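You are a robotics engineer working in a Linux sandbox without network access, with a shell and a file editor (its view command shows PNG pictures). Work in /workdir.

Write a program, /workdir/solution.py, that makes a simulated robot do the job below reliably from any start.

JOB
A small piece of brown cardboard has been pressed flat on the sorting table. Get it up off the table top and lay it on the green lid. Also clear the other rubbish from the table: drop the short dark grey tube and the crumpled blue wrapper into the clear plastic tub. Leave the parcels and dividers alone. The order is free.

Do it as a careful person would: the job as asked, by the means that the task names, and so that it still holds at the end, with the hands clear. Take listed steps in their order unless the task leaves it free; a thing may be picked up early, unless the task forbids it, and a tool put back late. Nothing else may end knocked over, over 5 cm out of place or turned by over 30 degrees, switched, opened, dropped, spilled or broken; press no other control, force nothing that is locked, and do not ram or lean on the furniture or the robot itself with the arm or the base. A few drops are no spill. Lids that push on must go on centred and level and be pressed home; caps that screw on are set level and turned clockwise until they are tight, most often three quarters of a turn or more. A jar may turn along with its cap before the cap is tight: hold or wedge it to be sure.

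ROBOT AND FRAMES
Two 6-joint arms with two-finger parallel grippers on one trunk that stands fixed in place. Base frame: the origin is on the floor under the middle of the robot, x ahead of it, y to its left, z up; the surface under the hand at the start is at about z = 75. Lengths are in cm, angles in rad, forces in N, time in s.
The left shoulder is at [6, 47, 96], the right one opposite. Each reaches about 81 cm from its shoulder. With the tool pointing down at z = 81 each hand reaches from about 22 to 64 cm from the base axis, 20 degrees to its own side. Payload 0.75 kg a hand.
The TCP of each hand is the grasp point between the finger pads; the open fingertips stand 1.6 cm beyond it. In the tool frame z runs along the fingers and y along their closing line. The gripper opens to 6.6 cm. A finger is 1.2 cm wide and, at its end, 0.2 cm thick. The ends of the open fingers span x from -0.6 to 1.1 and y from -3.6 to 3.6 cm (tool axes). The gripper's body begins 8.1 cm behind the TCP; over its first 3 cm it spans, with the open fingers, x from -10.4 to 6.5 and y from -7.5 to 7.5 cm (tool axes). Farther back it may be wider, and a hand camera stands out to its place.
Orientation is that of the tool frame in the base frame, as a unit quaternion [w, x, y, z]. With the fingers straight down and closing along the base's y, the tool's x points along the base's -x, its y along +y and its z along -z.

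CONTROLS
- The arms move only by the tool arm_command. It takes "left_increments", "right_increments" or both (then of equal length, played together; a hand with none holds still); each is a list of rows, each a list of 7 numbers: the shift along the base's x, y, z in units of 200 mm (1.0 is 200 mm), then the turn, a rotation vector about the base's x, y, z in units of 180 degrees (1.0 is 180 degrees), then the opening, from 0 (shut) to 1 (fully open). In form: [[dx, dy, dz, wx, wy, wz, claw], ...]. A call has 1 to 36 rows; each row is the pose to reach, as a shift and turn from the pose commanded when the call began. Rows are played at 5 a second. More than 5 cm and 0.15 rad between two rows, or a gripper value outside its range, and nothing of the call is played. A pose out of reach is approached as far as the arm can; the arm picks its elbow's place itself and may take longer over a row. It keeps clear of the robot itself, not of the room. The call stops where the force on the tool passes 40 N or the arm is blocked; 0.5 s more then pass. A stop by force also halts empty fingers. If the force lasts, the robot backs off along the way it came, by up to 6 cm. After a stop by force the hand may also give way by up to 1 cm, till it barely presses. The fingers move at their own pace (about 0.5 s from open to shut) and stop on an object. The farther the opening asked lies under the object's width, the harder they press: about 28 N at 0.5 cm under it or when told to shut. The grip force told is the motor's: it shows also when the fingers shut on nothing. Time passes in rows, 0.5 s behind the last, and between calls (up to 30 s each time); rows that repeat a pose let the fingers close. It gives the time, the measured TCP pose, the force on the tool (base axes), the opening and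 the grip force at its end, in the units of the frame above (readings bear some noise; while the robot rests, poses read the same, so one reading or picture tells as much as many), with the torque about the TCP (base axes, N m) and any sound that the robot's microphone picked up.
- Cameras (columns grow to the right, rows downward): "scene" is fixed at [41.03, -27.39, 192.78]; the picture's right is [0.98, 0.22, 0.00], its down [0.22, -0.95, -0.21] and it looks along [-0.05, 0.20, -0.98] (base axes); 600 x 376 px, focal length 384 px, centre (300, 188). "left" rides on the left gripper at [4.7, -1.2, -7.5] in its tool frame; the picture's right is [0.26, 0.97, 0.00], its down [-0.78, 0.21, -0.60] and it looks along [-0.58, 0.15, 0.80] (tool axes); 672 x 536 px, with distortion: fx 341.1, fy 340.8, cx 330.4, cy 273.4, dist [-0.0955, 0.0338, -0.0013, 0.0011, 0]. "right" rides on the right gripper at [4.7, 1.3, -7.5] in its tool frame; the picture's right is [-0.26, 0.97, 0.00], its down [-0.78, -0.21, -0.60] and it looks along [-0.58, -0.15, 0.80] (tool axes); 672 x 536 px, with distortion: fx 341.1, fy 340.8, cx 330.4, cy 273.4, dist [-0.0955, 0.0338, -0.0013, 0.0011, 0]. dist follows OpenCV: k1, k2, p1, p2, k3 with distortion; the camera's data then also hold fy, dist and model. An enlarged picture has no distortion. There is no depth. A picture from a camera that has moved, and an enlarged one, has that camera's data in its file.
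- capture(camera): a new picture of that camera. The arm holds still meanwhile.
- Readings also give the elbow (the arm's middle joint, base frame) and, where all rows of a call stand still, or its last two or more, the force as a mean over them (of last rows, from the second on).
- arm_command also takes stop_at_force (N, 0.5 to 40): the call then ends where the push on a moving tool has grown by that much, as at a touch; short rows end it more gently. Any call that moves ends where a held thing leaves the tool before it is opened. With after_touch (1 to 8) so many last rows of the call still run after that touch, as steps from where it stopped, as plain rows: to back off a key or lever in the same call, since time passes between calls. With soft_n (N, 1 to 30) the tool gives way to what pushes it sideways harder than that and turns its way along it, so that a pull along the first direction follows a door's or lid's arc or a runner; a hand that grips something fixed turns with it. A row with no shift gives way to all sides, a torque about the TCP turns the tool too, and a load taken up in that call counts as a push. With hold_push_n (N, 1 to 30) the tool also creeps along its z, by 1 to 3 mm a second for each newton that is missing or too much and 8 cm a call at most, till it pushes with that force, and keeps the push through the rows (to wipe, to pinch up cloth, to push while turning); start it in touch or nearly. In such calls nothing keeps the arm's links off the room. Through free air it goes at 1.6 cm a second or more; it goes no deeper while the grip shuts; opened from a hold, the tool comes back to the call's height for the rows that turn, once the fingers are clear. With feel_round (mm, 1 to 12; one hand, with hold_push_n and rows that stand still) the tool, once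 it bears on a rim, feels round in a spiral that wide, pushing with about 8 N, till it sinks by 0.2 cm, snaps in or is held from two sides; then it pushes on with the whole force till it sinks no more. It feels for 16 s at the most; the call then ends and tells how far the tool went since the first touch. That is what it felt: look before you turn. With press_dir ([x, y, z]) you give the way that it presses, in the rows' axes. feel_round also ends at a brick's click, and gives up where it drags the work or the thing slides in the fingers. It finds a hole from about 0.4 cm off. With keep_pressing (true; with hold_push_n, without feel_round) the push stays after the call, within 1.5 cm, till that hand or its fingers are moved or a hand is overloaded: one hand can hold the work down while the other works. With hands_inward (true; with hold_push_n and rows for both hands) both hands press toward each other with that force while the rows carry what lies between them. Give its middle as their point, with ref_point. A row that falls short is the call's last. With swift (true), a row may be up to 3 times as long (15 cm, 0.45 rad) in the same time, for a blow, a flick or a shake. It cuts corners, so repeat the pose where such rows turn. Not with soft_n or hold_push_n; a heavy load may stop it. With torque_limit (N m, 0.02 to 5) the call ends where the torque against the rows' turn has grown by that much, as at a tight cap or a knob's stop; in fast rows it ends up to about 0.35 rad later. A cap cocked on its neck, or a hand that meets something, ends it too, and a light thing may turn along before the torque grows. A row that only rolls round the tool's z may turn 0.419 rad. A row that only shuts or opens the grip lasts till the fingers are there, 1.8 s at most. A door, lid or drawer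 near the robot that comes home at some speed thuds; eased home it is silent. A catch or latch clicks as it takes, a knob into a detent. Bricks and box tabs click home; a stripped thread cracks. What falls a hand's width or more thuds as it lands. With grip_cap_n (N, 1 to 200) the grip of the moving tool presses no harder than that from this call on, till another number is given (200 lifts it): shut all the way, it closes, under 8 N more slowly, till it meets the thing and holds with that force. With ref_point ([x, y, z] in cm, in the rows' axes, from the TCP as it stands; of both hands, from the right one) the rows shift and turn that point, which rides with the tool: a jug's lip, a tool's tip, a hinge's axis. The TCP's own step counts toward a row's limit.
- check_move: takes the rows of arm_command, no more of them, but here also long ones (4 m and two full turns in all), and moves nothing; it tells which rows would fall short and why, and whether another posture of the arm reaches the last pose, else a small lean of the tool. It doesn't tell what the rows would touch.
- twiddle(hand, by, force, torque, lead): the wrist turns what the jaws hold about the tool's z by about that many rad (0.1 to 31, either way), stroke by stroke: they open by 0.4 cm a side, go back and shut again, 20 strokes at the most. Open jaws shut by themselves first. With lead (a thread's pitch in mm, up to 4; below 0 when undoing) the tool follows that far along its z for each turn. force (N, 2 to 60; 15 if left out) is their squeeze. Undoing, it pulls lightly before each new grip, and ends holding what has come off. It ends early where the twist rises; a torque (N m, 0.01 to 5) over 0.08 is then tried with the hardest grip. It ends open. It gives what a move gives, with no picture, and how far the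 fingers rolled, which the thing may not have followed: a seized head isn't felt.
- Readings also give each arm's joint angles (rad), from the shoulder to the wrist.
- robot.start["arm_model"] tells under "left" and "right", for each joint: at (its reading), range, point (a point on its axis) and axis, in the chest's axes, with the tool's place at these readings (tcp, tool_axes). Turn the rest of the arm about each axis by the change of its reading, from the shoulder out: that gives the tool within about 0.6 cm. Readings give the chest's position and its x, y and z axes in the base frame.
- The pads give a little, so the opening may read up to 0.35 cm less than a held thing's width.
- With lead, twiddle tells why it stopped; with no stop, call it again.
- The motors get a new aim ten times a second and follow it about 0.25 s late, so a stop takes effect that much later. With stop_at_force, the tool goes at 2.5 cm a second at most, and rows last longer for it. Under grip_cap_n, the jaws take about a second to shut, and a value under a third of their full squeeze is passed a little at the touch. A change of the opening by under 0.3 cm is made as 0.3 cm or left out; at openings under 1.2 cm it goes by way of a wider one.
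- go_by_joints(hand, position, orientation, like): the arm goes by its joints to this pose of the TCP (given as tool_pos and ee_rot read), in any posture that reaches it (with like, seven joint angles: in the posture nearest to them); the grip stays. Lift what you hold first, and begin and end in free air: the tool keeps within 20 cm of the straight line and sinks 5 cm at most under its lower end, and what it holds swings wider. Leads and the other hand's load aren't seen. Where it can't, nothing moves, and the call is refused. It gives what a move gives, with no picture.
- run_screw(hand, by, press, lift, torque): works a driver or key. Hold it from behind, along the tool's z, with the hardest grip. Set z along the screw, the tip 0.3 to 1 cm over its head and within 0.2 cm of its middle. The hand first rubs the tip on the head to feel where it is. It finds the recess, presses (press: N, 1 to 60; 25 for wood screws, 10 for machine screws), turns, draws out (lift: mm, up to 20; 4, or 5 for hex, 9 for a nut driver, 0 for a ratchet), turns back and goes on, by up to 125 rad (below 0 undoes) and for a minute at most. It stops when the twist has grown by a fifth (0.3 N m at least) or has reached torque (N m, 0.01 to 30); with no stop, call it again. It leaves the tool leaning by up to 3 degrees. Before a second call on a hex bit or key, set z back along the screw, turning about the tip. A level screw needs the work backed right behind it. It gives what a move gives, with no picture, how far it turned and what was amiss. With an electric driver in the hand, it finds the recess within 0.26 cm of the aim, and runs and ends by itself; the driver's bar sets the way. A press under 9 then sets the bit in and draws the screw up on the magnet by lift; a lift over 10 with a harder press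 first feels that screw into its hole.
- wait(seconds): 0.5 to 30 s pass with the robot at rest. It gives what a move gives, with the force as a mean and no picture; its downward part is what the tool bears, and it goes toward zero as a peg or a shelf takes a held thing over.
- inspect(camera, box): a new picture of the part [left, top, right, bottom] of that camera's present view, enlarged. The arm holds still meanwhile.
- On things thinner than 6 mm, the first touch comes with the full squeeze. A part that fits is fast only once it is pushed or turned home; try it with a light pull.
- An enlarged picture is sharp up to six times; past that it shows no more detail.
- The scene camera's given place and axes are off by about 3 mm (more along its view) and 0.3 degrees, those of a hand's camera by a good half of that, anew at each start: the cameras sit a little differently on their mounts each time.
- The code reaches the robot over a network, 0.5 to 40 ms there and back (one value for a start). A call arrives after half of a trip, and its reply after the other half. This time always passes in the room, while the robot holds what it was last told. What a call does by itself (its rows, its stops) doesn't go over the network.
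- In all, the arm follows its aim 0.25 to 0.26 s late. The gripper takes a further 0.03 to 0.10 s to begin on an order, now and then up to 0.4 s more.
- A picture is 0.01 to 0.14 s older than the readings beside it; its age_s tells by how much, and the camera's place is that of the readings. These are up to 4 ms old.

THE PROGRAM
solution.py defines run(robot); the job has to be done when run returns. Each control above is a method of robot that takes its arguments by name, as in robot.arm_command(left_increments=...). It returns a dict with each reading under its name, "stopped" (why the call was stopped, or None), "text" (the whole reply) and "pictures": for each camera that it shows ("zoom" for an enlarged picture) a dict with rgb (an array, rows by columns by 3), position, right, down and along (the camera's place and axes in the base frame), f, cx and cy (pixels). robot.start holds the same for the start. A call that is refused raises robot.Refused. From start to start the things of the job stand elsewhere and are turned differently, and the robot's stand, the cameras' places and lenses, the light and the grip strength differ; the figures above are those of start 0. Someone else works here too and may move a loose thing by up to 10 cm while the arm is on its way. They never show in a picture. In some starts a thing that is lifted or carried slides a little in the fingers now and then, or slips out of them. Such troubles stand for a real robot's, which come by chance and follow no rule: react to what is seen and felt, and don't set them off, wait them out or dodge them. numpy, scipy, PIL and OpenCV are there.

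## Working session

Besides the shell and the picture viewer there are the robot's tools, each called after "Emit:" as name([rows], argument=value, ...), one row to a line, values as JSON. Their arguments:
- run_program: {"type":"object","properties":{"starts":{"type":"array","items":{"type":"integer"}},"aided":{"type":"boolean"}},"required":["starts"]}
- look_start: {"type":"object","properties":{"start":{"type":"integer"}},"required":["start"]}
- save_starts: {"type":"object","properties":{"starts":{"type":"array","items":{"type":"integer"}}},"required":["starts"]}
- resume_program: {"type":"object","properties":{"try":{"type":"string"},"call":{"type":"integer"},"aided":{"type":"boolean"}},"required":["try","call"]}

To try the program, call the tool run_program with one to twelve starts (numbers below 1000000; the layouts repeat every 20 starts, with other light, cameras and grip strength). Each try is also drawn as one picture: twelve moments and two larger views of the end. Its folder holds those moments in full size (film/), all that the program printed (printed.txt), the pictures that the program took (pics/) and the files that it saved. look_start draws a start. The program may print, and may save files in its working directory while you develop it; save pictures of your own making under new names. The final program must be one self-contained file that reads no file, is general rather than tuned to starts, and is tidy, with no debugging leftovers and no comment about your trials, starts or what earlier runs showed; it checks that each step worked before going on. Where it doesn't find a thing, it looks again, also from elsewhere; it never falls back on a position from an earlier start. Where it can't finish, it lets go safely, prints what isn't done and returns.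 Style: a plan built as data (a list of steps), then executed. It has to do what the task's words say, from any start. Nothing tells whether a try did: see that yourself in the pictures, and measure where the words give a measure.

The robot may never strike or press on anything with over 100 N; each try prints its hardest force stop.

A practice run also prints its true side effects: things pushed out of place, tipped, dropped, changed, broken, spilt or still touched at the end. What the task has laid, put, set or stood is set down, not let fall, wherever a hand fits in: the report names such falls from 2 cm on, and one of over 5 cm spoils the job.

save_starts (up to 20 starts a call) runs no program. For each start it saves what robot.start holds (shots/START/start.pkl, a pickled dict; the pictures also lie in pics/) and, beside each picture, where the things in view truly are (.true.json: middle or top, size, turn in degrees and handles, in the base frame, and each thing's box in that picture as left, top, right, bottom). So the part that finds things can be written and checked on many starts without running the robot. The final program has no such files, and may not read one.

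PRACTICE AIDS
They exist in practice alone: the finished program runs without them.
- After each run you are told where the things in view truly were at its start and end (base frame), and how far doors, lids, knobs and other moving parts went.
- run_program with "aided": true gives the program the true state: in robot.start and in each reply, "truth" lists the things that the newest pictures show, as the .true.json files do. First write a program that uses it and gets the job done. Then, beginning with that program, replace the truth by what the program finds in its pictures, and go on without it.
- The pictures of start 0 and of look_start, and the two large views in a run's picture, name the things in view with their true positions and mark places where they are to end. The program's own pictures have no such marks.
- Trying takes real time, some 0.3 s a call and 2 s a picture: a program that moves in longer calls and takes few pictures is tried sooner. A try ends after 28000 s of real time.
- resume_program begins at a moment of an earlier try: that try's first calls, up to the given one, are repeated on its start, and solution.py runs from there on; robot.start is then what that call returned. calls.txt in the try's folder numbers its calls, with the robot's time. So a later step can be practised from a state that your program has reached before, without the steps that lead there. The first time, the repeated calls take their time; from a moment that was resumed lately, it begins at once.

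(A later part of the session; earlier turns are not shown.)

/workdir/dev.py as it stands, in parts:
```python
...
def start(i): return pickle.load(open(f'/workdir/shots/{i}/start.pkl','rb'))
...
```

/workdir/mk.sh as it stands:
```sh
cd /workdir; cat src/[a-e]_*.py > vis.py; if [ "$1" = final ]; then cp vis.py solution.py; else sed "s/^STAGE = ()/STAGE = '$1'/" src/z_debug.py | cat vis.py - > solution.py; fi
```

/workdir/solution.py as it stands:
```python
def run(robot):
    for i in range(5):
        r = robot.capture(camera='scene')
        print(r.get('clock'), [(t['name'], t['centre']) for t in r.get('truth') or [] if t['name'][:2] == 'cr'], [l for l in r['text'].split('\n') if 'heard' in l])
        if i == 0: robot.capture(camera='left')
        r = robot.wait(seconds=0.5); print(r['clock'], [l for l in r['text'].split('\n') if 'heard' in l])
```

```bash
cd /workdir && for f in $(grep -l "held thing left" runs/*/trace.txt); do echo == $f; grep -B3 -A9 "held thing left" $f | grep -v "^recover\|find\|SETBACK" | sed 's/ st\[[^ ]*//; s/  */ /g; s/miss.*//; s/the held thing left.*heard/LEFT heard/; s/the held thing left.*/LEFT/' | awk '/LEFT/{print prev; print; f=1; next} f&&/capture/{print; f=0} {prev=$0}' | cut -c1-200; done
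```

```text
== runs/009_start23/trace.txt
 has_moved -> False
 209 208.8 r 18 [50.9, -22.79, 80.08] F [3.6, 1.3, 0.1] g 3.11 0.0 stopped in row 12 (right hand): LEFT
== runs/010_start25/trace.txt
 124 139.7 r 2 [29.7, -11.35, 76.76] F [6.0, 13.2, -0.8] g 4.98 3.9 
 125 142.2 r 7 [29.69, -11.74, 80.0] F [-1.0, -0.1, 0.8] g 3.36 0.0 stopped in row 7 (right hand): LEFT
 132 capture scene ca[30.1,-12.4,75.2]18/0 sp[65.1,13.0,78.2]107/180 pl[59.7,13.9,81.2]124/0 cr[59.6,14.1,77.6]26/129
 has_moved -> False
 156 181.4 r 23 [39.34, -13.87, 79.98] F [-2.4, -3.0, -1.1] g 2.04 0.0 stopped in row 11 (right hand): LEFT
 162 capture scene ca[33.5,-13.5,75.2]18/0 sp[65.1,13.0,78.2]107/180 pl[59.7,13.9,81.2]124/0 cr[59.6,14.1,77.6]26/129
== runs/010_start26/trace.txt
 has_moved -> False
 106 134.9 r 23 [40.09, -13.41, 80.37] F [1.0, 0.7, 1.5] g 2.06 0.1 stopped in row 11 (right hand): LEFT
 111 capture scene ca[34.6,-10.7,75.2]54/0 pl[63.9,8.2,81.2]76/0 cr[64.0,7.7,77.3]-15/157
== runs/013_start61/trace.txt
 48 73.8 l 2 [40.32, 23.13, 80.46] F [-2.1, 0.6, -8.4] g 1.68 7.6 
 49 76.7 l 9 [40.5, 23.14, 94.47] F [-0.6, 0.2, -1.4] g 0.0 7.8 stopped in row 9 (left hand): LEFT heard: thud
 53 capture scene ca[26.2,-29.9,75.2]-108/0 sp[46.4,19.0,75.8]-26/90 pl[53.1,12.1,81.2]-113/0 cr[24.1,-6.5,77.2]149/0
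== runs/014_start100/trace.txt
 69 94.1 l 2 [49.57, 15.53, 77.67] F [-0.9, 1.9, -9.1] g 3.63 0.0 
 70 97.8 l 3 [49.82, 15.3, 78.41] F [2.2, -0.6, -0.2] g 0.0 0.0 stopped in row 3 (left hand): LEFT
 75 capture scene ca[30.1,-14.2,75.2]-157/0 sp[50.0,15.0,75.8]-132/90 pl[61.0,18.4,81.2]109/0 cr[31.0,2.1,77.2]-169/0
== runs/014_start103/trace.txt
 51 69.5 l 7 [46.73, 17.95, 80.36] F [0.1, 0.2, -10.4] g 1.6 6.8 
 52 71.8 l 8 [46.84, 17.75, 90.92] F [-7.9, 5.3, -3.0] g 0.0 0.2 stopped in row 7 (left hand): LEFT
 56 capture scene ca[34.1,-21.4,75.2]-173/0 sp[44.6,20.1,75.8]130/90 pl[58.0,6.4,81.2]-113/0 cr[25.7,9.4,77.2]123/0
 133 169.5 l 8 [26.44, 7.53, 93.04] F [-2.7, 3.7, -8.6] g 4.14 8.9 
 134 173.8 l 17 [38.69, 4.12, 92.98] F [-1.9, 3.3, -0.1] g 1.18 0.0 stopped in row 13 (left hand): LEFT heard: thud, thud
 139 capture scene ca[34.1,-21.4,75.2]-173/0 sp[61.8,3.7,78.2]93/0 pl[58.0,6.4,81.2]-113/0 cr[18.0,42.3,2.3]81/140
 312 393.3 r 7 [34.73, -21.46, 79.49] F [-2.7, -1.5, -9.3] g 4.93 5.2 
 313 397.3 r 11 [45.39, -22.19, 79.55] F [1.2, 0.7, 0.7] g 2.44 0.0 stopped in row 11 (right hand): LEFT
 319 capture scene ca[44.8,-22.0,76.8]142/5 sp[61.8,3.7,78.2]93/0 pl[58.0,6.4,81.2]-113/0
```

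```bash
cd /workdir && cat > t_grip.py <<'E'

def run(robot):
    m = robot.start.get('arm_model')
    def cmd(step, rows, **o):
        t = np.linspace(0, 1, rows); s = t*t*(3-2*t) if rows > 1 else t*0
        r = robot.arm_command(left_increments=[np.append(k*np.array(step)/np.repeat([20, np.pi], 3), 0).tolist() for k in s], **o)
        print(r['clock'], r['left_tool_pos'], r['left_grip_width'], r['left_grasp_force'], r['stopped'], [l for l in r['text'].split('\n') if 'heard' in l])
        return r
    cmd([0]*6, 3, grip_cap_n=FORCE)
    for _ in range(4): cmd([0]*6, 1)
    cmd([0.48198114, -0.7665208, 4.80494422, -0.03134438, -0.02710986, 0.00561842], 7)
    robot.capture(camera='left')
    cmd([-.13, .2, 12.4, 0, 0, 0], 8)
    robot.capture(camera='left')
    S = np.array([18.23154525, -3.69745524, -1.57550935, 0.15000758, 0.02861612, -1.29583389]) * .55
    for k in range(4):
        r = cmd(S * (-1) ** k, 12)
        if r['stopped']: break
    for _ in range(2):
        r = robot.capture(camera='scene')
        print([(t['name'], t['centre']) for t in r.get('truth') or [] if t['name'][:2] == 'cr']); robot.wait(seconds=1)
E
sh mk.sh; (cat vis.py; echo "FORCE=3"; cat t_grip.py) > solution.py
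```

```text
(no output)
```

Emit:
resume_program(try="014_start103", call=126, aided=true)

```text
start 103: the program ran to its end; ended at 182 s after 16 calls; force stops 0; side effects: none; picture: runs/016_start103/film.png
truly, at the start (base frame, cm): cardboard scrap middle [34.1, -21.4, 75.2], turned -173.0 degrees; storage bin lid middle [62.2, -26.3, 75.8], turned -65.0 degrees; spent roll core middle [38.0, 22.0, 75.8], turned -60.0 degrees; plastic tub middle [58.0, 6.4, 81.2], turned -113.0 degrees; crumpled wrapper middle [25.7, 9.4, 77.2], turned 123.0 degrees
truly, at the end (base frame, cm): cardboard scrap middle [34.1, -21.4, 75.2], turned -173.0 degrees; storage bin lid middle [62.2, -26.3, 75.8], turned -65.0 degrees; spent roll core middle [61.8, 3.7, 78.2], turned 93.0 degrees; plastic tub middle [58.0, 6.4, 81.2], turned -113.0 degrees; crumpled wrapper middle [23.0, 16.8, 77.2], turned 25.0 degrees
163.1 [26.2, 8.02, 77.74] 4.68 11.5 None []
164.4 [26.18, 8.02, 77.73] 4.48 10.7 None []
165.1 [26.17, 8.02, 77.72] 4.51 4.0 None []
165.9 [26.17, 8.02, 77.72] 4.51 4.0 None []
166.6 [26.17, 8.02, 77.72] 4.51 4.1 None []
168.6 [26.29, 7.85, 80.7] 4.51 4.6 None []
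170.7 [26.36, 7.44, 93.01] 4.51 4.3 None []
173.7 [36.37, 5.18, 93.62] 4.51 4.5 None []
176.7 [26.74, 7.34, 93.56] 4.51 4.5 None []
179.2 [32.48, 6.12, 93.99] 2.63 0.0 stopped in row 8 (left hand): the held thing left the tool; the commanded pose is now the measured one ['heard: thud']
[('crumpled wrapper', [23.0, 16.8, 77.2])]
[('crumpled wrapper', [23.0, 16.8, 77.2])]
```

```bash
cd /workdir && for f in runs/014*/trace.txt; do echo == $f; awk '/^take wrapper/{p=1} p' $f | sed 's/ st\[[^ ]*//; s/  */ /g; s/miss.*//' | awk '/^recover/{print prev; f=1; next} f&&/capture/{print; exit} {prev=$0}' | cut -c1-200; done; for f in runs/01[1-4]*/trace.txt; do awk '/^  grasp/{g=$0} /^take wrapper/{p=1; s=""; next} p&&/^[a-zA-Z]/{print FILENAME, substr(g,1,55), s; p=0} p{for(i=1;i<=NF;i++) if($i=="g") s=s" "$(i+1)}' $f; done | cut -c6-170
```

```text
== runs/014_start100/trace.txt
 190 259.1 l 1 [47.77, 22.12, 89.66] F [-7.5, 3.2, -3.2] g 6.57 0.0 
 194 capture scene ca[30.1,-14.2,75.2]-157/0 sp[58.5,20.3,76.2]-47/90 pl[61.0,18.4,81.2]109/0 cr[46.8,21.1,77.2]-84/0
== runs/014_start101/trace.txt
 122 162.6 l 1 [39.24, 13.04, 89.38] F [2.8, -1.0, 5.4] g 6.61 0.1 
 126 capture scene ca[26.2,-29.9,75.2]-108/0 sp[55.7,13.1,76.2]93/90 pl[53.1,12.1,81.2]-113/0 cr[38.5,14.1,77.2]145/0
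== runs/014_start102/trace.txt
 137 187.0 l 1 [43.04, 5.11, 89.64] F [7.5, -7.8, -3.4] g 6.6 0.0 
 141 capture scene ca[29.8,-19.0,75.2]55/0 sp[54.2,10.3,76.2]164/90 pl[56.4,13.1,81.2]154/0 cr[41.9,4.9,77.2]-169/0
== runs/014_start103/trace.txt
 134 173.8 l 17 [38.69, 4.12, 92.98] F [-1.9, 3.3, -0.1] g 1.18 0.0 stopped in row 13 (left hand): the held thing left the tool; the commanded pose is now the measured one left hand out of reach, appr
 139 capture scene ca[34.1,-21.4,75.2]-173/0 sp[61.8,3.7,78.2]93/0 pl[58.0,6.4,81.2]-113/0 cr[18.0,42.3,2.3]81/140
== runs/014_start104/trace.txt
 128 162.7 l 1 [45.47, 25.36, 89.66] F [5.8, -3.2, 1.9] g 6.6 0.0 
 132 capture scene ca[32.6,-26.6,75.2]18/0 sp[55.1,15.4,76.2]134/90 pl[53.6,16.0,81.2]144/0 cr[45.6,26.7,77.2]76/0
== runs/014_start105/trace.txt
 120 152.8 l 1 [46.12, 11.55, 89.53] F [20.5, -17.3, 0.2] g 6.6 0.0 
 125 capture scene ca[30.5,-11.6,75.2]18/0 sp[60.3,13.2,76.2]-54/90 pl[59.7,13.9,81.2]124/0 cr[44.4,15.9,77.2]-162/148
011_start43/trace.txt   grasp left [3.14 0.26 0.   0.   6.6  5.8 ] skew [-4.0  4.8 4.59 4.5 4.5 4.37
011_start47/trace.txt   grasp left [3.14 0.   0.   0.   6.6  5.8 ] skew [-0.7  4.81 4.67 4.61 4.58 4.52
011_start52/trace.txt   grasp left [3.14 0.   0.   0.   6.6  5.8 ] skew [ 2.9  4.93 4.65 4.54 4.51 4.51
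011_start53/trace.txt   grasp left [0.   0.26 0.   0.   6.6  5.8 ] skew [ 4.2  4.76 4.59 4.49 4.51 4.51
011_start54/trace.txt   grasp left [3.14 0.   0.   0.   6.6  5.8 ] skew [ 7.3  4.59 4.48 4.48 4.48
011_start57/trace.txt   grasp left [3.14 0.   0.   0.   6.6  5.8 ] skew [-2.3  4.85 4.6 4.5 4.5 4.5 4.5
012_start40/trace.txt   grasp left [3.14 0.   0.   0.   6.6  5.8 ] skew [ 1.1  5.17 4.75 4.61 4.54 4.54 4.52 4.52
012_start41/trace.txt   grasp left [ 3.14  0.   -0.17  0.    6.6   5.8 ] skew  5.08 4.73 4.52 4.52 4.52
012_start42/trace.txt   grasp left [3.14 0.   0.   0.   6.6  5.8 ] skew [-2.1  4.98 4.61 4.51 4.5 4.5
012_start44/trace.txt   grasp left [3.14 0.   0.   0.   6.6  5.8 ] skew [ 0.0  5.13 4.77 4.59 4.5 4.53 4.53
012_start45/trace.txt   grasp left [3.14 0.   0.   0.   6.6  5.8 ] skew [-3.2  4.94 4.7 4.58 4.55 4.55
012_start46/trace.txt   grasp left [3.14 0.   0.   0.   6.6  5.8 ] skew [ 4.5  4.99 4.7 4.58 4.51 4.51 4.51
012_start48/trace.txt   grasp left [3.14 0.   0.   0.   6.6  5.8 ] skew [-1.6  4.62 4.53 4.53 4.53
012_start49/trace.txt   grasp right [0.  0.  0.  0.  6.6 5.8] skew [-2.23  0.  5.07 4.74 4.51 4.44 4.44 4.44
012_start51/trace.txt   grasp left [0.  0.  0.  0.  6.6 5.8] skew [ 0.99 -0.9  5.09 4.77 4.61 4.54 4.54 4.54
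012_start52/trace.txt   grasp left [3.14 0.   0.   0.   6.6  5.8 ] skew [ 3.0  5.12 4.62 4.51 4.51 4.51
012_start55/trace.txt   grasp left [3.14 0.   0.   0.   6.6  5.8 ] skew [ 2.2  5.16 4.89 4.74 4.65 4.59 4.53 4.41 4.38
012_start58/trace.txt   grasp left [0.   0.26 0.17 0.   6.6  5.8 ] skew [ 6.0  4.7 4.55 4.52 4.5 4.5
013_start50/trace.txt   grasp left [3.14 0.   0.   0.   6.6  5.8 ] skew [ 0.3  4.65 4.53 4.53 4.39
013_start61/trace.txt   grasp left [ 3.14  0.   -0.35  0.    6.6   5.8 ] skew  4.88 4.52 4.33 4.29 4.29
013_start66/trace.txt   grasp left [3.14 0.   0.   0.   6.6  5.8 ] skew [ 4.5  5.11 4.84 4.6 4.52 4.52 4.49
013_start68/trace.txt   grasp left [3.14 0.   0.   0.   6.6  5.8 ] skew [-1.7  4.66 4.56 4.52 4.52
013_start71/trace.txt   grasp left [0.  0.  0.  0.  6.6 5.8] skew [ 0.77 -1.1  5.04 4.71 4.51 4.49 4.51
013_start78/trace.txt   grasp left [0.   0.52 0.17 0.   6.6  5.8 ] skew [ 5.9  5.09 4.82 4.68 4.63 4.61
014_start100/trace.txt   grasp left [3.14 0.   0.   0.   6.6  5.8 ] skew [ 1.2  5.12 4.64 4.49 4.47 4.47 4.47 4.47 4.47 6.57 6.57
014_start100/trace.txt   grasp left [0.   0.79 0.35 0.   6.6  5.8 ] skew [ 0.5  4.85 4.58 4.41 4.33 4.28 4.3
014_start101/trace.txt   grasp left [ 3.14  0.   -0.17  0.    6.6   5.8 ] skew  5.16 4.81 4.61 4.52 4.52 4.55 4.55 4.55 4.55 4.55 6.61 6.61
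014_start101/trace.txt   grasp left [ 3.14 -0.52  0.17  0.    6.6   5.8 ] skew  4.99 4.67 4.49 4.41 4.35 4.38 4.38
014_start102/trace.txt   grasp left [3.14 0.   0.   0.   6.6  5.8 ] skew [-2.4  5.15 4.8 4.62 4.5 4.5 4.5 4.5 4.5 4.5 6.6 6.6
014_start102/trace.txt   grasp left [0.   0.26 0.   0.   6.6  5.8 ] skew [-2.0  5.15 4.84 4.65 4.59 4.59 4.56
014_start103/trace.txt   grasp left [ 3.14  0.26 -0.17  0.    6.6   5.8 ] skew  4.79 4.45 4.23 4.14 4.12 4.14 4.14 1.18
014_start104/trace.txt   grasp left [3.14 0.   0.   0.   6.6  5.8 ] skew [ 0.2  5.07 4.67 4.56 4.54 4.54 4.54 4.54 4.54 4.54 6.6 6.6
014_start104/trace.txt   grasp left [ 0.    0.26 -0.35  0.    6.6   5.8 ] skew  5.02 4.61 4.47 4.4 4.4 4.42
014_start105/trace.txt   grasp left [3.14 0.   0.   0.   6.6  5.8 ] skew [-3.3  4.81 4.63 4.56 4.54 4.52 4.52 4.52 4.52 6.6 6.6
014_start105/trace.txt   grasp left [0.   0.52 0.   0.   6.6  5.8 ] skew [-3.9  4.43 4.26 4.17 4.12 4.07
```

```bash
cd /workdir && sed -i 's/for k in range(4):/for k in range(10):/' t_grip.py; (cat vis.py; echo "FORCE=1.5"; cat t_grip.py) > solution.py
```

```text
(no output)
```

Emit:
resume_program(try="014_start103", call=126, aided=true)

```text
start 103: the program ran to its end; ended at 203 s after 23 calls; force stops 0; side effects: none; picture: runs/017_start103/film.png
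truly, at the start (base frame, cm): cardboard scrap middle [34.1, -21.4, 75.2], turned -173.0 degrees; storage bin lid middle [62.2, -26.3, 75.8], turned -65.0 degrees; spent roll core middle [38.0, 22.0, 75.8], turned -60.0 degrees; plastic tub middle [58.0, 6.4, 81.2], turned -113.0 degrees; crumpled wrapper middle [25.7, 9.4, 77.2], turned 123.0 degrees
truly, at the end (base frame, cm): cardboard scrap middle [34.1, -21.4, 75.2], turned -173.0 degrees; storage bin lid middle [62.2, -26.3, 75.8], turned -65.0 degrees; spent roll core middle [61.8, 3.7, 78.2], turned 93.0 degrees; plastic tub middle [58.0, 6.4, 81.2], turned -113.0 degrees; crumpled wrapper middle [25.1, 9.0, 77.2], turned 126.0 degrees
162.3 [26.27, 7.91, 77.85] 5.15 1.8 None []
163.0 [26.26, 7.93, 77.84] 5.15 0.9 None []
163.8 [26.25, 7.94, 77.82] 5.15 0.9 None []
164.5 [26.25, 7.95, 77.81] 5.15 0.9 None []
165.2 [26.24, 7.96, 77.8] 5.15 0.6 None []
167.9 [26.31, 7.83, 80.81] 2.66 0.1 stopped in row 7 (left hand): the held thing left the tool; the commanded pose is now the measured one []
170.1 [26.14, 8.07, 91.87] 0.0 0.1 None []
173.1 [36.18, 5.72, 92.42] 0.0 0.0 None []
176.0 [26.53, 7.88, 92.31] 0.0 0.1 None []
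179.0 [36.15, 5.73, 92.43] 0.0 0.0 None []
181.9 [26.52, 7.82, 92.26] 0.0 0.1 None []
184.9 [36.11, 5.71, 92.42] 0.0 0.1 None []
187.8 [26.6, 7.84, 92.29] 0.0 0.1 None []
190.7 [36.17, 5.76, 92.53] 0.0 0.0 None []
193.7 [26.52, 7.85, 92.31] 0.0 0.1 None []
196.6 [36.19, 5.74, 92.44] 0.0 0.2 None []
199.6 [26.58, 7.84, 92.3] 0.0 0.1 None []
[('crumpled wrapper', [25.1, 9.0, 77.2])]
[('crumpled wrapper', [25.1, 9.0, 77.2])]
```

```bash
cd /workdir && ls runs/016_start103/pics runs/016_start103/film; python3 -c "
import cv2,glob,numpy as np
f=sorted(glob.glob('runs/016_start103/pics/*left*.png'))[-2:]
cv2.imwrite('v/a.png',np.hstack([cv2.imread(x) for x in f])); print(f)"
```

```text
runs/016_start103/film:
00_0s.png
01_19s.png
02_33s.png
03_51s.png
04_68s.png
05_79s.png
06_97s.png
07_108s.png
08_133s.png
09_158s.png
10_177s.png
11_182s.png

runs/016_start103/pics:
159_left.json
159_left.png
161_left.json
161_left.png
166_scene.json
166_scene.png
168_scene.json
168_scene.png
['runs/016_start103/pics/159_left.png', 'runs/016_start103/pics/161_left.png']
```

View /workdir/v/a.png

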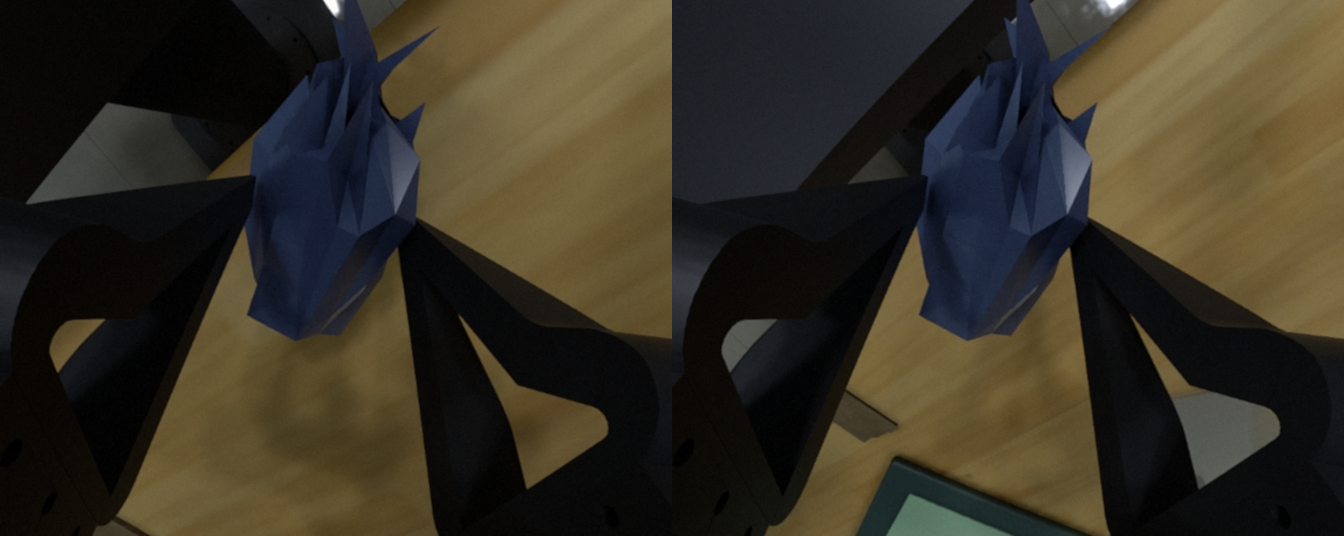

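```bash
cd /workdir && sed -n '562,760p' runs/014_start103/trace.txt | grep -v "find [a-z]* 49.0" | sed 's/  */ /g; s/ sp\[.*//; s/miss.*//' | cut -c1-140
```

```text
survey cardboard lid
 319 capture scene ca[44.8,-22.0,76.8]142/5 st[62.2,-26.3,75.8]-65/0
 320 inspect scene ca[44.8,-22.0,76.8]142/5 st[62.2,-26.3,75.8]-65/0
 find lid 4.0 [ 60.95 -26.06 76.7 ] 25.6
 321 inspect scene ca[44.8,-22.0,76.8]142/5 st[62.2,-26.3,75.8]-65/0
 find cardboard 4.0 [ 43.71 -21.86 77.1 ] 147.0
make_room cardboard lid
 322 415.3 r 27 [42.65, -21.03, 96.17] F [-8.8, -7.6, -1.2] g 6.61 0.0 
 323 417.1 r 6 [42.59, -21.02, 83.83] F [4.0, 3.4, 6.2] g 6.61 0.0 
 324 capture right ca[44.8,-22.0,76.8]142/5 st[62.2,-26.3,75.8]-65/0
 find cardboard 3.5 [ 44.83 -22.2 77.1 ] 148.5
 325 422.1 r 3 [42.56, -21.2, 83.5] F [0.4, 1.4, 4.2] g 0.0 25.8 
 326 422.9 r 1 [42.56, -21.21, 83.49] F [1.1, 1.2, 2.9] g 0.0 25.8 
 327 424.0 r 3 [44.57, -20.91, 80.93] F [-13.3, -7.5, 3.5] g 0.0 25.8 
feel_down
 328 425.0 r 2 [44.88, -20.77, 80.66] F [-14.1, -8.2, 2.5] g 0.0 25.8 
 329 425.9 r 2 [44.89, -20.79, 80.44] F [-4.0, -1.0, 4.0] g 0.0 26.0 
 330 426.8 r 2 [44.93, -20.76, 80.23] F [-1.3, -1.0, 5.2] g 0.0 25.7 
 331 427.8 r 2 [45.1, -20.75, 80.12] F [3.9, 3.0, 5.2] g 0.0 26.1 
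 332 428.7 r 2 [45.0, -20.82, 79.77] F [-7.3, -5.9, 4.3] g 0.0 26.0 
 333 429.7 r 2 [44.87, -20.91, 79.56] F [4.0, 1.8, 4.6] g 0.0 25.6 
 334 430.6 r 2 [44.91, -20.89, 79.3] F [4.0, 3.1, 5.3] g 0.0 25.5 
 335 431.5 r 2 [44.81, -20.94, 79.01] F [1.0, 1.5, 5.4] g 0.0 26.1 
 336 432.5 r 2 [44.83, -20.79, 78.8] F [4.3, 3.1, 5.3] g 0.0 25.9 
 337 433.4 r 2 [44.77, -20.81, 78.48] F [-12.7, -11.3, 4.4] g 0.0 26.0 
 338 434.4 r 2 [44.8, -20.78, 78.47] F [-11.7, -9.7, 6.3] g 0.0 25.9 
 339 435.5 r 2 [44.92, -20.68, 78.45] F [-13.0, -9.9, 11.2] g 0.0 25.9 
 340 436.4 r 2 [45.01, -20.62, 78.45] F [-2.4, -0.6, -0.4] g 0.0 26.0 
 feel_down -> True
 341 437.4 r 2 [45.02, -20.61, 78.46] F [-0.8, -0.2, 7.4] g 0.0 25.9 
 342 438.5 r 2 [45.08, -20.37, 78.47] F [-10.2, -10.3, 7.5] g 0.0 25.0 
 343 439.5 r 2 [44.82, -19.78, 78.45] F [-11.1, -11.9, 6.7] g 0.0 26.0 
 344 440.4 r 2 [44.68, -19.22, 78.44] F [-13.6, -12.5, 6.1] g 0.0 25.8 
 345 441.3 r 2 [44.57, -18.8, 78.42] F [-11.9, -13.0, 8.3] g 0.0 25.9 
 346 442.3 r 2 [44.43, -18.34, 78.39] F [-12.2, -13.5, 6.9] g 0.0 26.1 
 347 443.2 r 2 [44.36, -17.92, 78.4] F [-4.5, -6.7, 10.0] g 0.0 26.0 
 348 444.2 r 2 [44.04, -17.48, 78.42] F [-10.7, -11.4, 8.3] g 0.0 25.6 
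 349 445.1 r 2 [44.09, -16.87, 78.4] F [-12.5, -14.2, 8.5] g 0.0 25.9 
 350 446.1 r 2 [43.99, -16.52, 78.41] F [-10.6, -13.5, 8.6] g 0.0 26.1 
 351 447.1 r 2 [43.89, -16.03, 78.39] F [-11.2, -14.3, 8.9] g 0.0 26.0 
 352 448.0 r 2 [43.65, -15.56, 78.38] F [-9.2, -11.7, 9.8] g 0.0 25.6 
 353 448.9 r 2 [43.5, -15.16, 78.38] F [-10.2, -14.0, 9.1] g 0.0 25.8 
 354 449.9 r 2 [43.39, -14.59, 78.36] F [-10.5, -13.9, 8.8] g 0.0 25.7 
 355 450.8 r 2 [43.02, -13.96, 78.12] F [-11.6, -12.2, 5.9] g 0.0 26.3 
 356 451.8 r 2 [43.0, -13.75, 78.01] F [-5.0, -4.7, 6.7] g 0.0 25.9 
 357 452.7 r 2 [43.05, -13.28, 77.81] F [-13.8, -13.0, 5.4] g 0.0 25.6 
 358 453.7 r 2 [42.9, -13.0, 77.66] F [-9.8, -9.7, 7.3] g 0.0 25.5 
 359 454.6 r 2 [42.84, -12.41, 77.45] F [-13.8, -14.2, 4.4] g 0.0 25.6 
 360 455.5 r 2 [42.72, -11.96, 77.29] F [-13.5, -14.8, 4.2] g 0.0 26.0 
survey cardboard lid
 361 456.5 r 2 [42.81, -11.7, 77.75] F [-2.3, -2.7, -8.3] g 0.0 25.9 
 362 459.2 r 11 [43.07, -11.42, 97.42] F [-1.7, -1.9, -9.7] g 0.0 25.9 
 363 466.4 r 33 [23.86, -61.93, 106.66] F [9.8, -6.0, 4.2] g 0.0 25.2 
 364 capture scene ca[43.3,-15.5,76.7]136/5 st[60.1,-23.4,75.8]-72/0
 365 inspect scene ca[43.3,-15.5,76.7]136/5 st[60.1,-23.4,75.8]-72/0
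 find lid 4.0 [ 58.9 -23.19 76.7 ] 17.9
 366 inspect scene ca[43.3,-15.5,76.7]136/5 st[60.1,-23.4,75.8]-72/0
 find cardboard 4.0 [ 42.11 -15.37 77.1 ] 141.5
line_up cardboard lid
SETBACK no hand has room to take it
recover
 367 468.5 r 1 [23.81, -61.91, 106.63] F [8.3, -5.3, 3.1] g 0.0 25.8 
survey cardboard lid
 368 capture scene ca[43.3,-15.5,76.7]136/5 st[60.1,-23.4,75.8]-72/0
 369 inspect scene ca[43.3,-15.5,76.7]136/5 st[60.1,-23.4,75.8]-72/0
 find lid 4.0 [ 58.9 -23.17 76.7 ] 18.0
 370 inspect scene ca[43.3,-15.5,76.7]136/5 st[60.1,-23.4,75.8]-72/0
 find cardboard 4.0 [ 42.11 -15.37 77.1 ] 141.5
make_room cardboard lid
 371 476.5 r 30 [41.33, -14.95, 96.17] F [-12.6, -13.0, -3.2] g 6.61 0.0 
 372 478.3 r 6 [41.21, -14.82, 83.98] F [4.1, 3.8, 5.9] g 6.61 0.0 
 373 capture right ca[43.3,-15.5,76.7]136/5 st[60.1,-23.4,75.8]-72/0
 find cardboard 3.5 [ 43.16 -15.74 77.1 ] 141.5
 374 483.6 r 3 [41.14, -14.89, 83.67] F [1.0, -0.3, 2.6] g 0.0 0.1 
 375 484.3 r 1 [41.13, -14.89, 83.66] F [0.4, -0.5, 2.8] g 0.0 0.0 
 376 485.5 r 3 [42.77, -14.28, 80.77] F [-13.1, -10.7, 3.1] g 0.0 0.1 
feel_down
 377 486.4 r 2 [43.22, -13.95, 80.59] F [-1.8, 0.4, 3.4] g 0.0 0.1 
 378 487.4 r 2 [43.22, -14.17, 80.38] F [-10.2, -7.9, 1.7] g 0.0 0.0 
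 379 488.3 r 2 [43.23, -14.25, 80.17] F [-6.3, -6.3, 2.4] g 0.0 0.0 
 380 489.2 r 2 [43.03, -14.41, 79.87] F [1.5, -0.1, 3.9] g 0.0 0.1 
 381 490.2 r 2 [42.93, -14.39, 79.49] F [4.2, 3.9, 4.3] g 0.0 0.0 
 382 491.1 r 2 [42.88, -14.32, 79.3] F [-10.1, -9.8, 3.7] g 0.0 0.0 
 383 492.1 r 2 [42.89, -14.3, 79.08] F [-12.6, -11.6, 2.7] g 0.0 0.0 
 384 493.0 r 2 [43.11, -14.09, 78.9] F [2.3, 2.7, 5.4] g 0.0 0.1 
 385 493.9 r 2 [43.08, -14.15, 78.57] F [-9.4, -8.9, 3.4] g 0.0 0.1 
 386 494.9 r 2 [43.15, -14.11, 78.35] F [-15.5, -13.3, 3.8] g 0.0 0.1 
 387 495.8 r 2 [43.15, -14.09, 78.34] F [3.1, 4.1, 8.9] g 0.0 0.1 
 388 496.7 r 2 [43.12, -14.01, 78.28] F [8.7, 9.0, 11.9] g 0.0 0.0 
 389 497.7 r 2 [43.12, -13.99, 78.3] F [-5.6, -6.1, -0.1] g 0.0 0.0 
 feel_down -> True
 390 498.6 r 2 [43.12, -13.98, 78.31] F [-6.4, -5.7, 5.6] g 0.0 0.0 
 391 499.6 r 2 [43.1, -13.74, 78.23] F [-11.2, -11.5, 7.2] g 0.0 0.2 
 392 500.5 r 2 [42.89, -12.99, 77.98] F [-13.7, -13.1, 4.1] g 0.0 0.3 
 393 501.5 r 2 [42.74, -12.62, 77.84] F [-9.7, -11.1, 4.2] g 0.0 0.1 
 394 502.5 r 2 [42.64, -12.28, 77.71] F [-12.9, -13.7, 3.1] g 0.0 0.1 
 395 503.4 r 2 [42.55, -11.64, 77.5] F [-13.6, -14.8, 3.5] g 0.0 0.1 
 396 504.5 r 2 [42.39, -11.28, 77.38] F [-12.7, -15.1, 2.5] g 0.0 0.0 
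 397 505.5 r 2 [42.26, -10.95, 77.28] F [-12.9, -14.8, 4.5] g 0.0 0.1 
 398 506.4 r 2 [42.2, -10.45, 77.16] F [-12.8, -15.4, 4.6] g 0.0 0.1 
 399 507.4 r 2 [41.97, -9.92, 77.0] F [-13.4, -16.0, 2.9] g 0.0 0.1 
 400 508.3 r 2 [41.76, -9.57, 76.68] F [-13.5, -15.8, 3.3] g 0.0 0.0 
 401 509.2 r 2 [41.93, -9.0, 76.57] F [-13.8, -17.1, 3.7] g 0.0 0.0 
 402 510.2 r 2 [41.83, -8.69, 76.58] F [-13.7, -19.8, 6.2] g 0.0 0.1 
 403 511.1 r 2 [41.73, -8.3, 76.58] F [-12.1, -18.8, 6.0] g 0.0 0.1 
 404 512.0 r 2 [41.53, -7.81, 76.57] F [-9.6, -17.9, 9.1] g 0.0 0.1 
 405 513.1 r 2 [41.25, -7.19, 76.55] F [-12.5, -20.1, 10.1] g 0.0 0.1 
survey cardboard lid
 406 514.1 r 2 [41.05, -6.49, 76.86] F [0.9, -0.5, -8.5] g 0.0 0.1 
 407 517.1 r 12 [41.51, -6.54, 98.2] F [-16.3, -17.4, -8.3] g 0.0 0.0 
 408 524.8 r 36 [23.89, -61.93, 105.93] F [8.8, -7.1, 4.6] g 0.0 0.1 
 409 capture scene ca[42.6,-14.5,76.5]130/17 st[60.1,-23.4,75.8]-72/0
 410 inspect scene ca[42.6,-14.5,76.5]130/17 st[60.1,-23.4,75.8]-72/0
 find lid 4.0 [ 58.92 -23.16 76.7 ] 18.0
 411 inspect scene ca[42.6,-14.5,76.5]130/17 st[60.1,-23.4,75.8]-72/0
 find cardboard 4.0 [ 41.5 -14.11 75.4 ] 137.0
SETBACK it has not slid into the clear
recover
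 412 526.8 r 1 [23.81, -61.91, 105.89] F [9.6, -6.2, 3.3] g 0.0 0.0 
survey cardboard lid
 413 capture scene ca[42.6,-14.5,76.5]130/17 st[60.1,-23.4,75.8]-72/0
 414 inspect scene ca[42.6,-14.5,76.5]130/17 st[60.1,-23.4,75.8]-72/0
 find lid 4.0 [ 58.92 -23.17 76.7 ] 18.0
 415 inspect scene ca[42.6,-14.5,76.5]130/17 st[60.1,-23.4,75.8]-72/0
 find cardboard 4.0 [ 41.48 -14.12 75.4 ] 137.0
make_room cardboard lid
 416 535.0 r 31 [40.51, -13.38, 96.25] F [-9.7, -9.8, -2.5] g 6.61 0.0 
 417 536.9 r 7 [40.26, -13.48, 82.1] F [3.5, 2.8, 5.2] g 6.61 0.1 
 418 capture right ca[42.6,-14.5,76.5]130/17 st[60.1,-23.4,75.8]-72/0
 find cardboard 3.5 [ 43.27 -14.74 75.4 ] 140.0
 419 542.0 r 3 [40.12, -13.54, 81.73] F [0.9, -0.2, 3.3] g 0.03 0.0 
 420 542.8 r 1 [40.11, -13.54, 81.72] F [0.6, 1.2, 2.5] g 0.03 0.0 
 421 543.9 r 3 [43.15, -13.4, 79.16] F [-13.7, -11.8, 3.5] g 0.03 0.0 
feel_down
 422 544.9 r 2 [43.31, -13.36, 78.97] F [-12.5, -11.8, 4.1] g 0.03 0.0 
 423 545.8 r 2 [43.4, -13.3, 78.78] F [0.3, 0.1, 3.6] g 0.03 0.0 
 424 546.7 r 2 [43.48, -13.32, 78.48] F [-14.6, -12.9, 2.6] g 0.03 0.0 
 425 547.7 r 2 [43.34, -13.42, 78.26] F [0.7, -1.0, 3.8] g 0.03 0.0 
 426 548.6 r 2 [43.36, -13.39, 78.13] F [3.3, 2.3, 5.8] g 0.03 0.0 
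 427 549.5 r 2 [43.39, -13.32, 78.07] F [3.5, 2.7, 7.8] g 0.03 0.1 
 428 550.5 r 2 [43.4, -13.3, 78.04] F [-12.3, -12.5, 8.0] g 0.03 0.2 
 429 551.4 r 2 [43.42, -13.27, 78.03] F [-12.6, -12.4, 11.0] g 0.03 0.1 
 430 552.4 r 2 [43.42, -13.21, 78.0] F [4.5, 4.2, 0.4] g 0.03 0.5 
 feel_down -> True
 431 553.3 r 2 [43.43, -13.21, 78.02] F [-0.8, -0.4, 6.5] g 0.03 0.2 
 432 554.3 r 2 [43.5, -12.8, 77.96] F [-13.9, -14.1, 4.1] g 0.03 0.1 
 433 555.3 r 2 [43.14, -12.35, 77.82] F [-10.4, -11.5, 4.8] g 0.03 0.0 
 434 556.2 r 2 [43.06, -12.0, 77.71] F [-12.0, -14.2, 6.0] g 0.03 0.3 
 435 557.1 r 2 [42.98, -11.38, 77.52] F [-14.2, -14.9, 3.9] g 0.03 0.2 
 436 558.1 r 2 [42.76, -10.91, 77.4] F [-13.1, -15.5, 4.1] g 0.03 0.0 
 437 559.0 r 2 [42.65, -10.58, 77.32] F [-13.3, -15.6, 3.4] g 0.03 0.6 
 438 560.0 r 2 [42.63, -10.07, 77.19] F [-13.8, -16.9, 5.4] g 0.03 0.2 
 439 560.9 r 2 [42.57, -9.68, 77.09] F [-13.3, -17.0, 3.6] g 0.03 0.5 
 440 561.8 r 2 [42.32, -9.19, 76.96] F [-13.4, -15.8, 4.1] g 0.03 0.1 
 441 562.8 r 2 [42.14, -8.81, 76.65] F [-0.7, -1.2, 3.4] g 0.03 0.0 
 442 563.7 r 2 [42.0, -8.35, 76.57] F [-13.4, -17.6, 5.3] g 0.0 0.0 
 443 564.6 r 2 [42.07, -7.93, 76.56] F [-14.7, -19.0, 5.7] g 0.0 0.0 
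 444 565.6 r 2 [42.06, -7.54, 76.56] F [-14.1, -20.5, 7.2] g 0.0 0.0 
survey cardboard lid
 445 566.6 r 2 [41.93, -7.04, 76.85] F [-0.5, -1.2, -7.8] g 0.03 0.0 
 446 569.6 r 12 [42.43, -6.91, 98.11] F [-15.6, -16.5, -9.8] g 0.03 0.0 
 447 577.3 r 36 [23.87, -61.9, 106.14] F [10.3, -6.5, 4.9] g 0.03 0.1 
 448 capture scene ca[42.1,-13.8,76.3]124/15 st[60.1,-23.4,75.8]-72/0
 449 inspect scene ca[42.1,-13.8,76.3]124/15 st[60.1,-23.4,75.8]-72/0
 find lid 4.0 [ 58.92 -23.15 76.7 ] 18.0
 450 inspect scene ca[42.1,-13.8,76.3]124/15 st[60.1,-23.4,75.8]-72/0
 find cardboard 4.0 [ 40.93 -13.49 75.4 ] 131.5
SETBACK it has not slid into the clear
recover
 451 579.5 r 1 [23.83, -61.88, 106.11] F [9.1, -5.4, 4.7] g 0.03 0.0 
survey cardboard lid
 452 capture scene ca[42.1,-13.8,76.3]124/15 st[60.1,-23.4,75.8]-72/0
```

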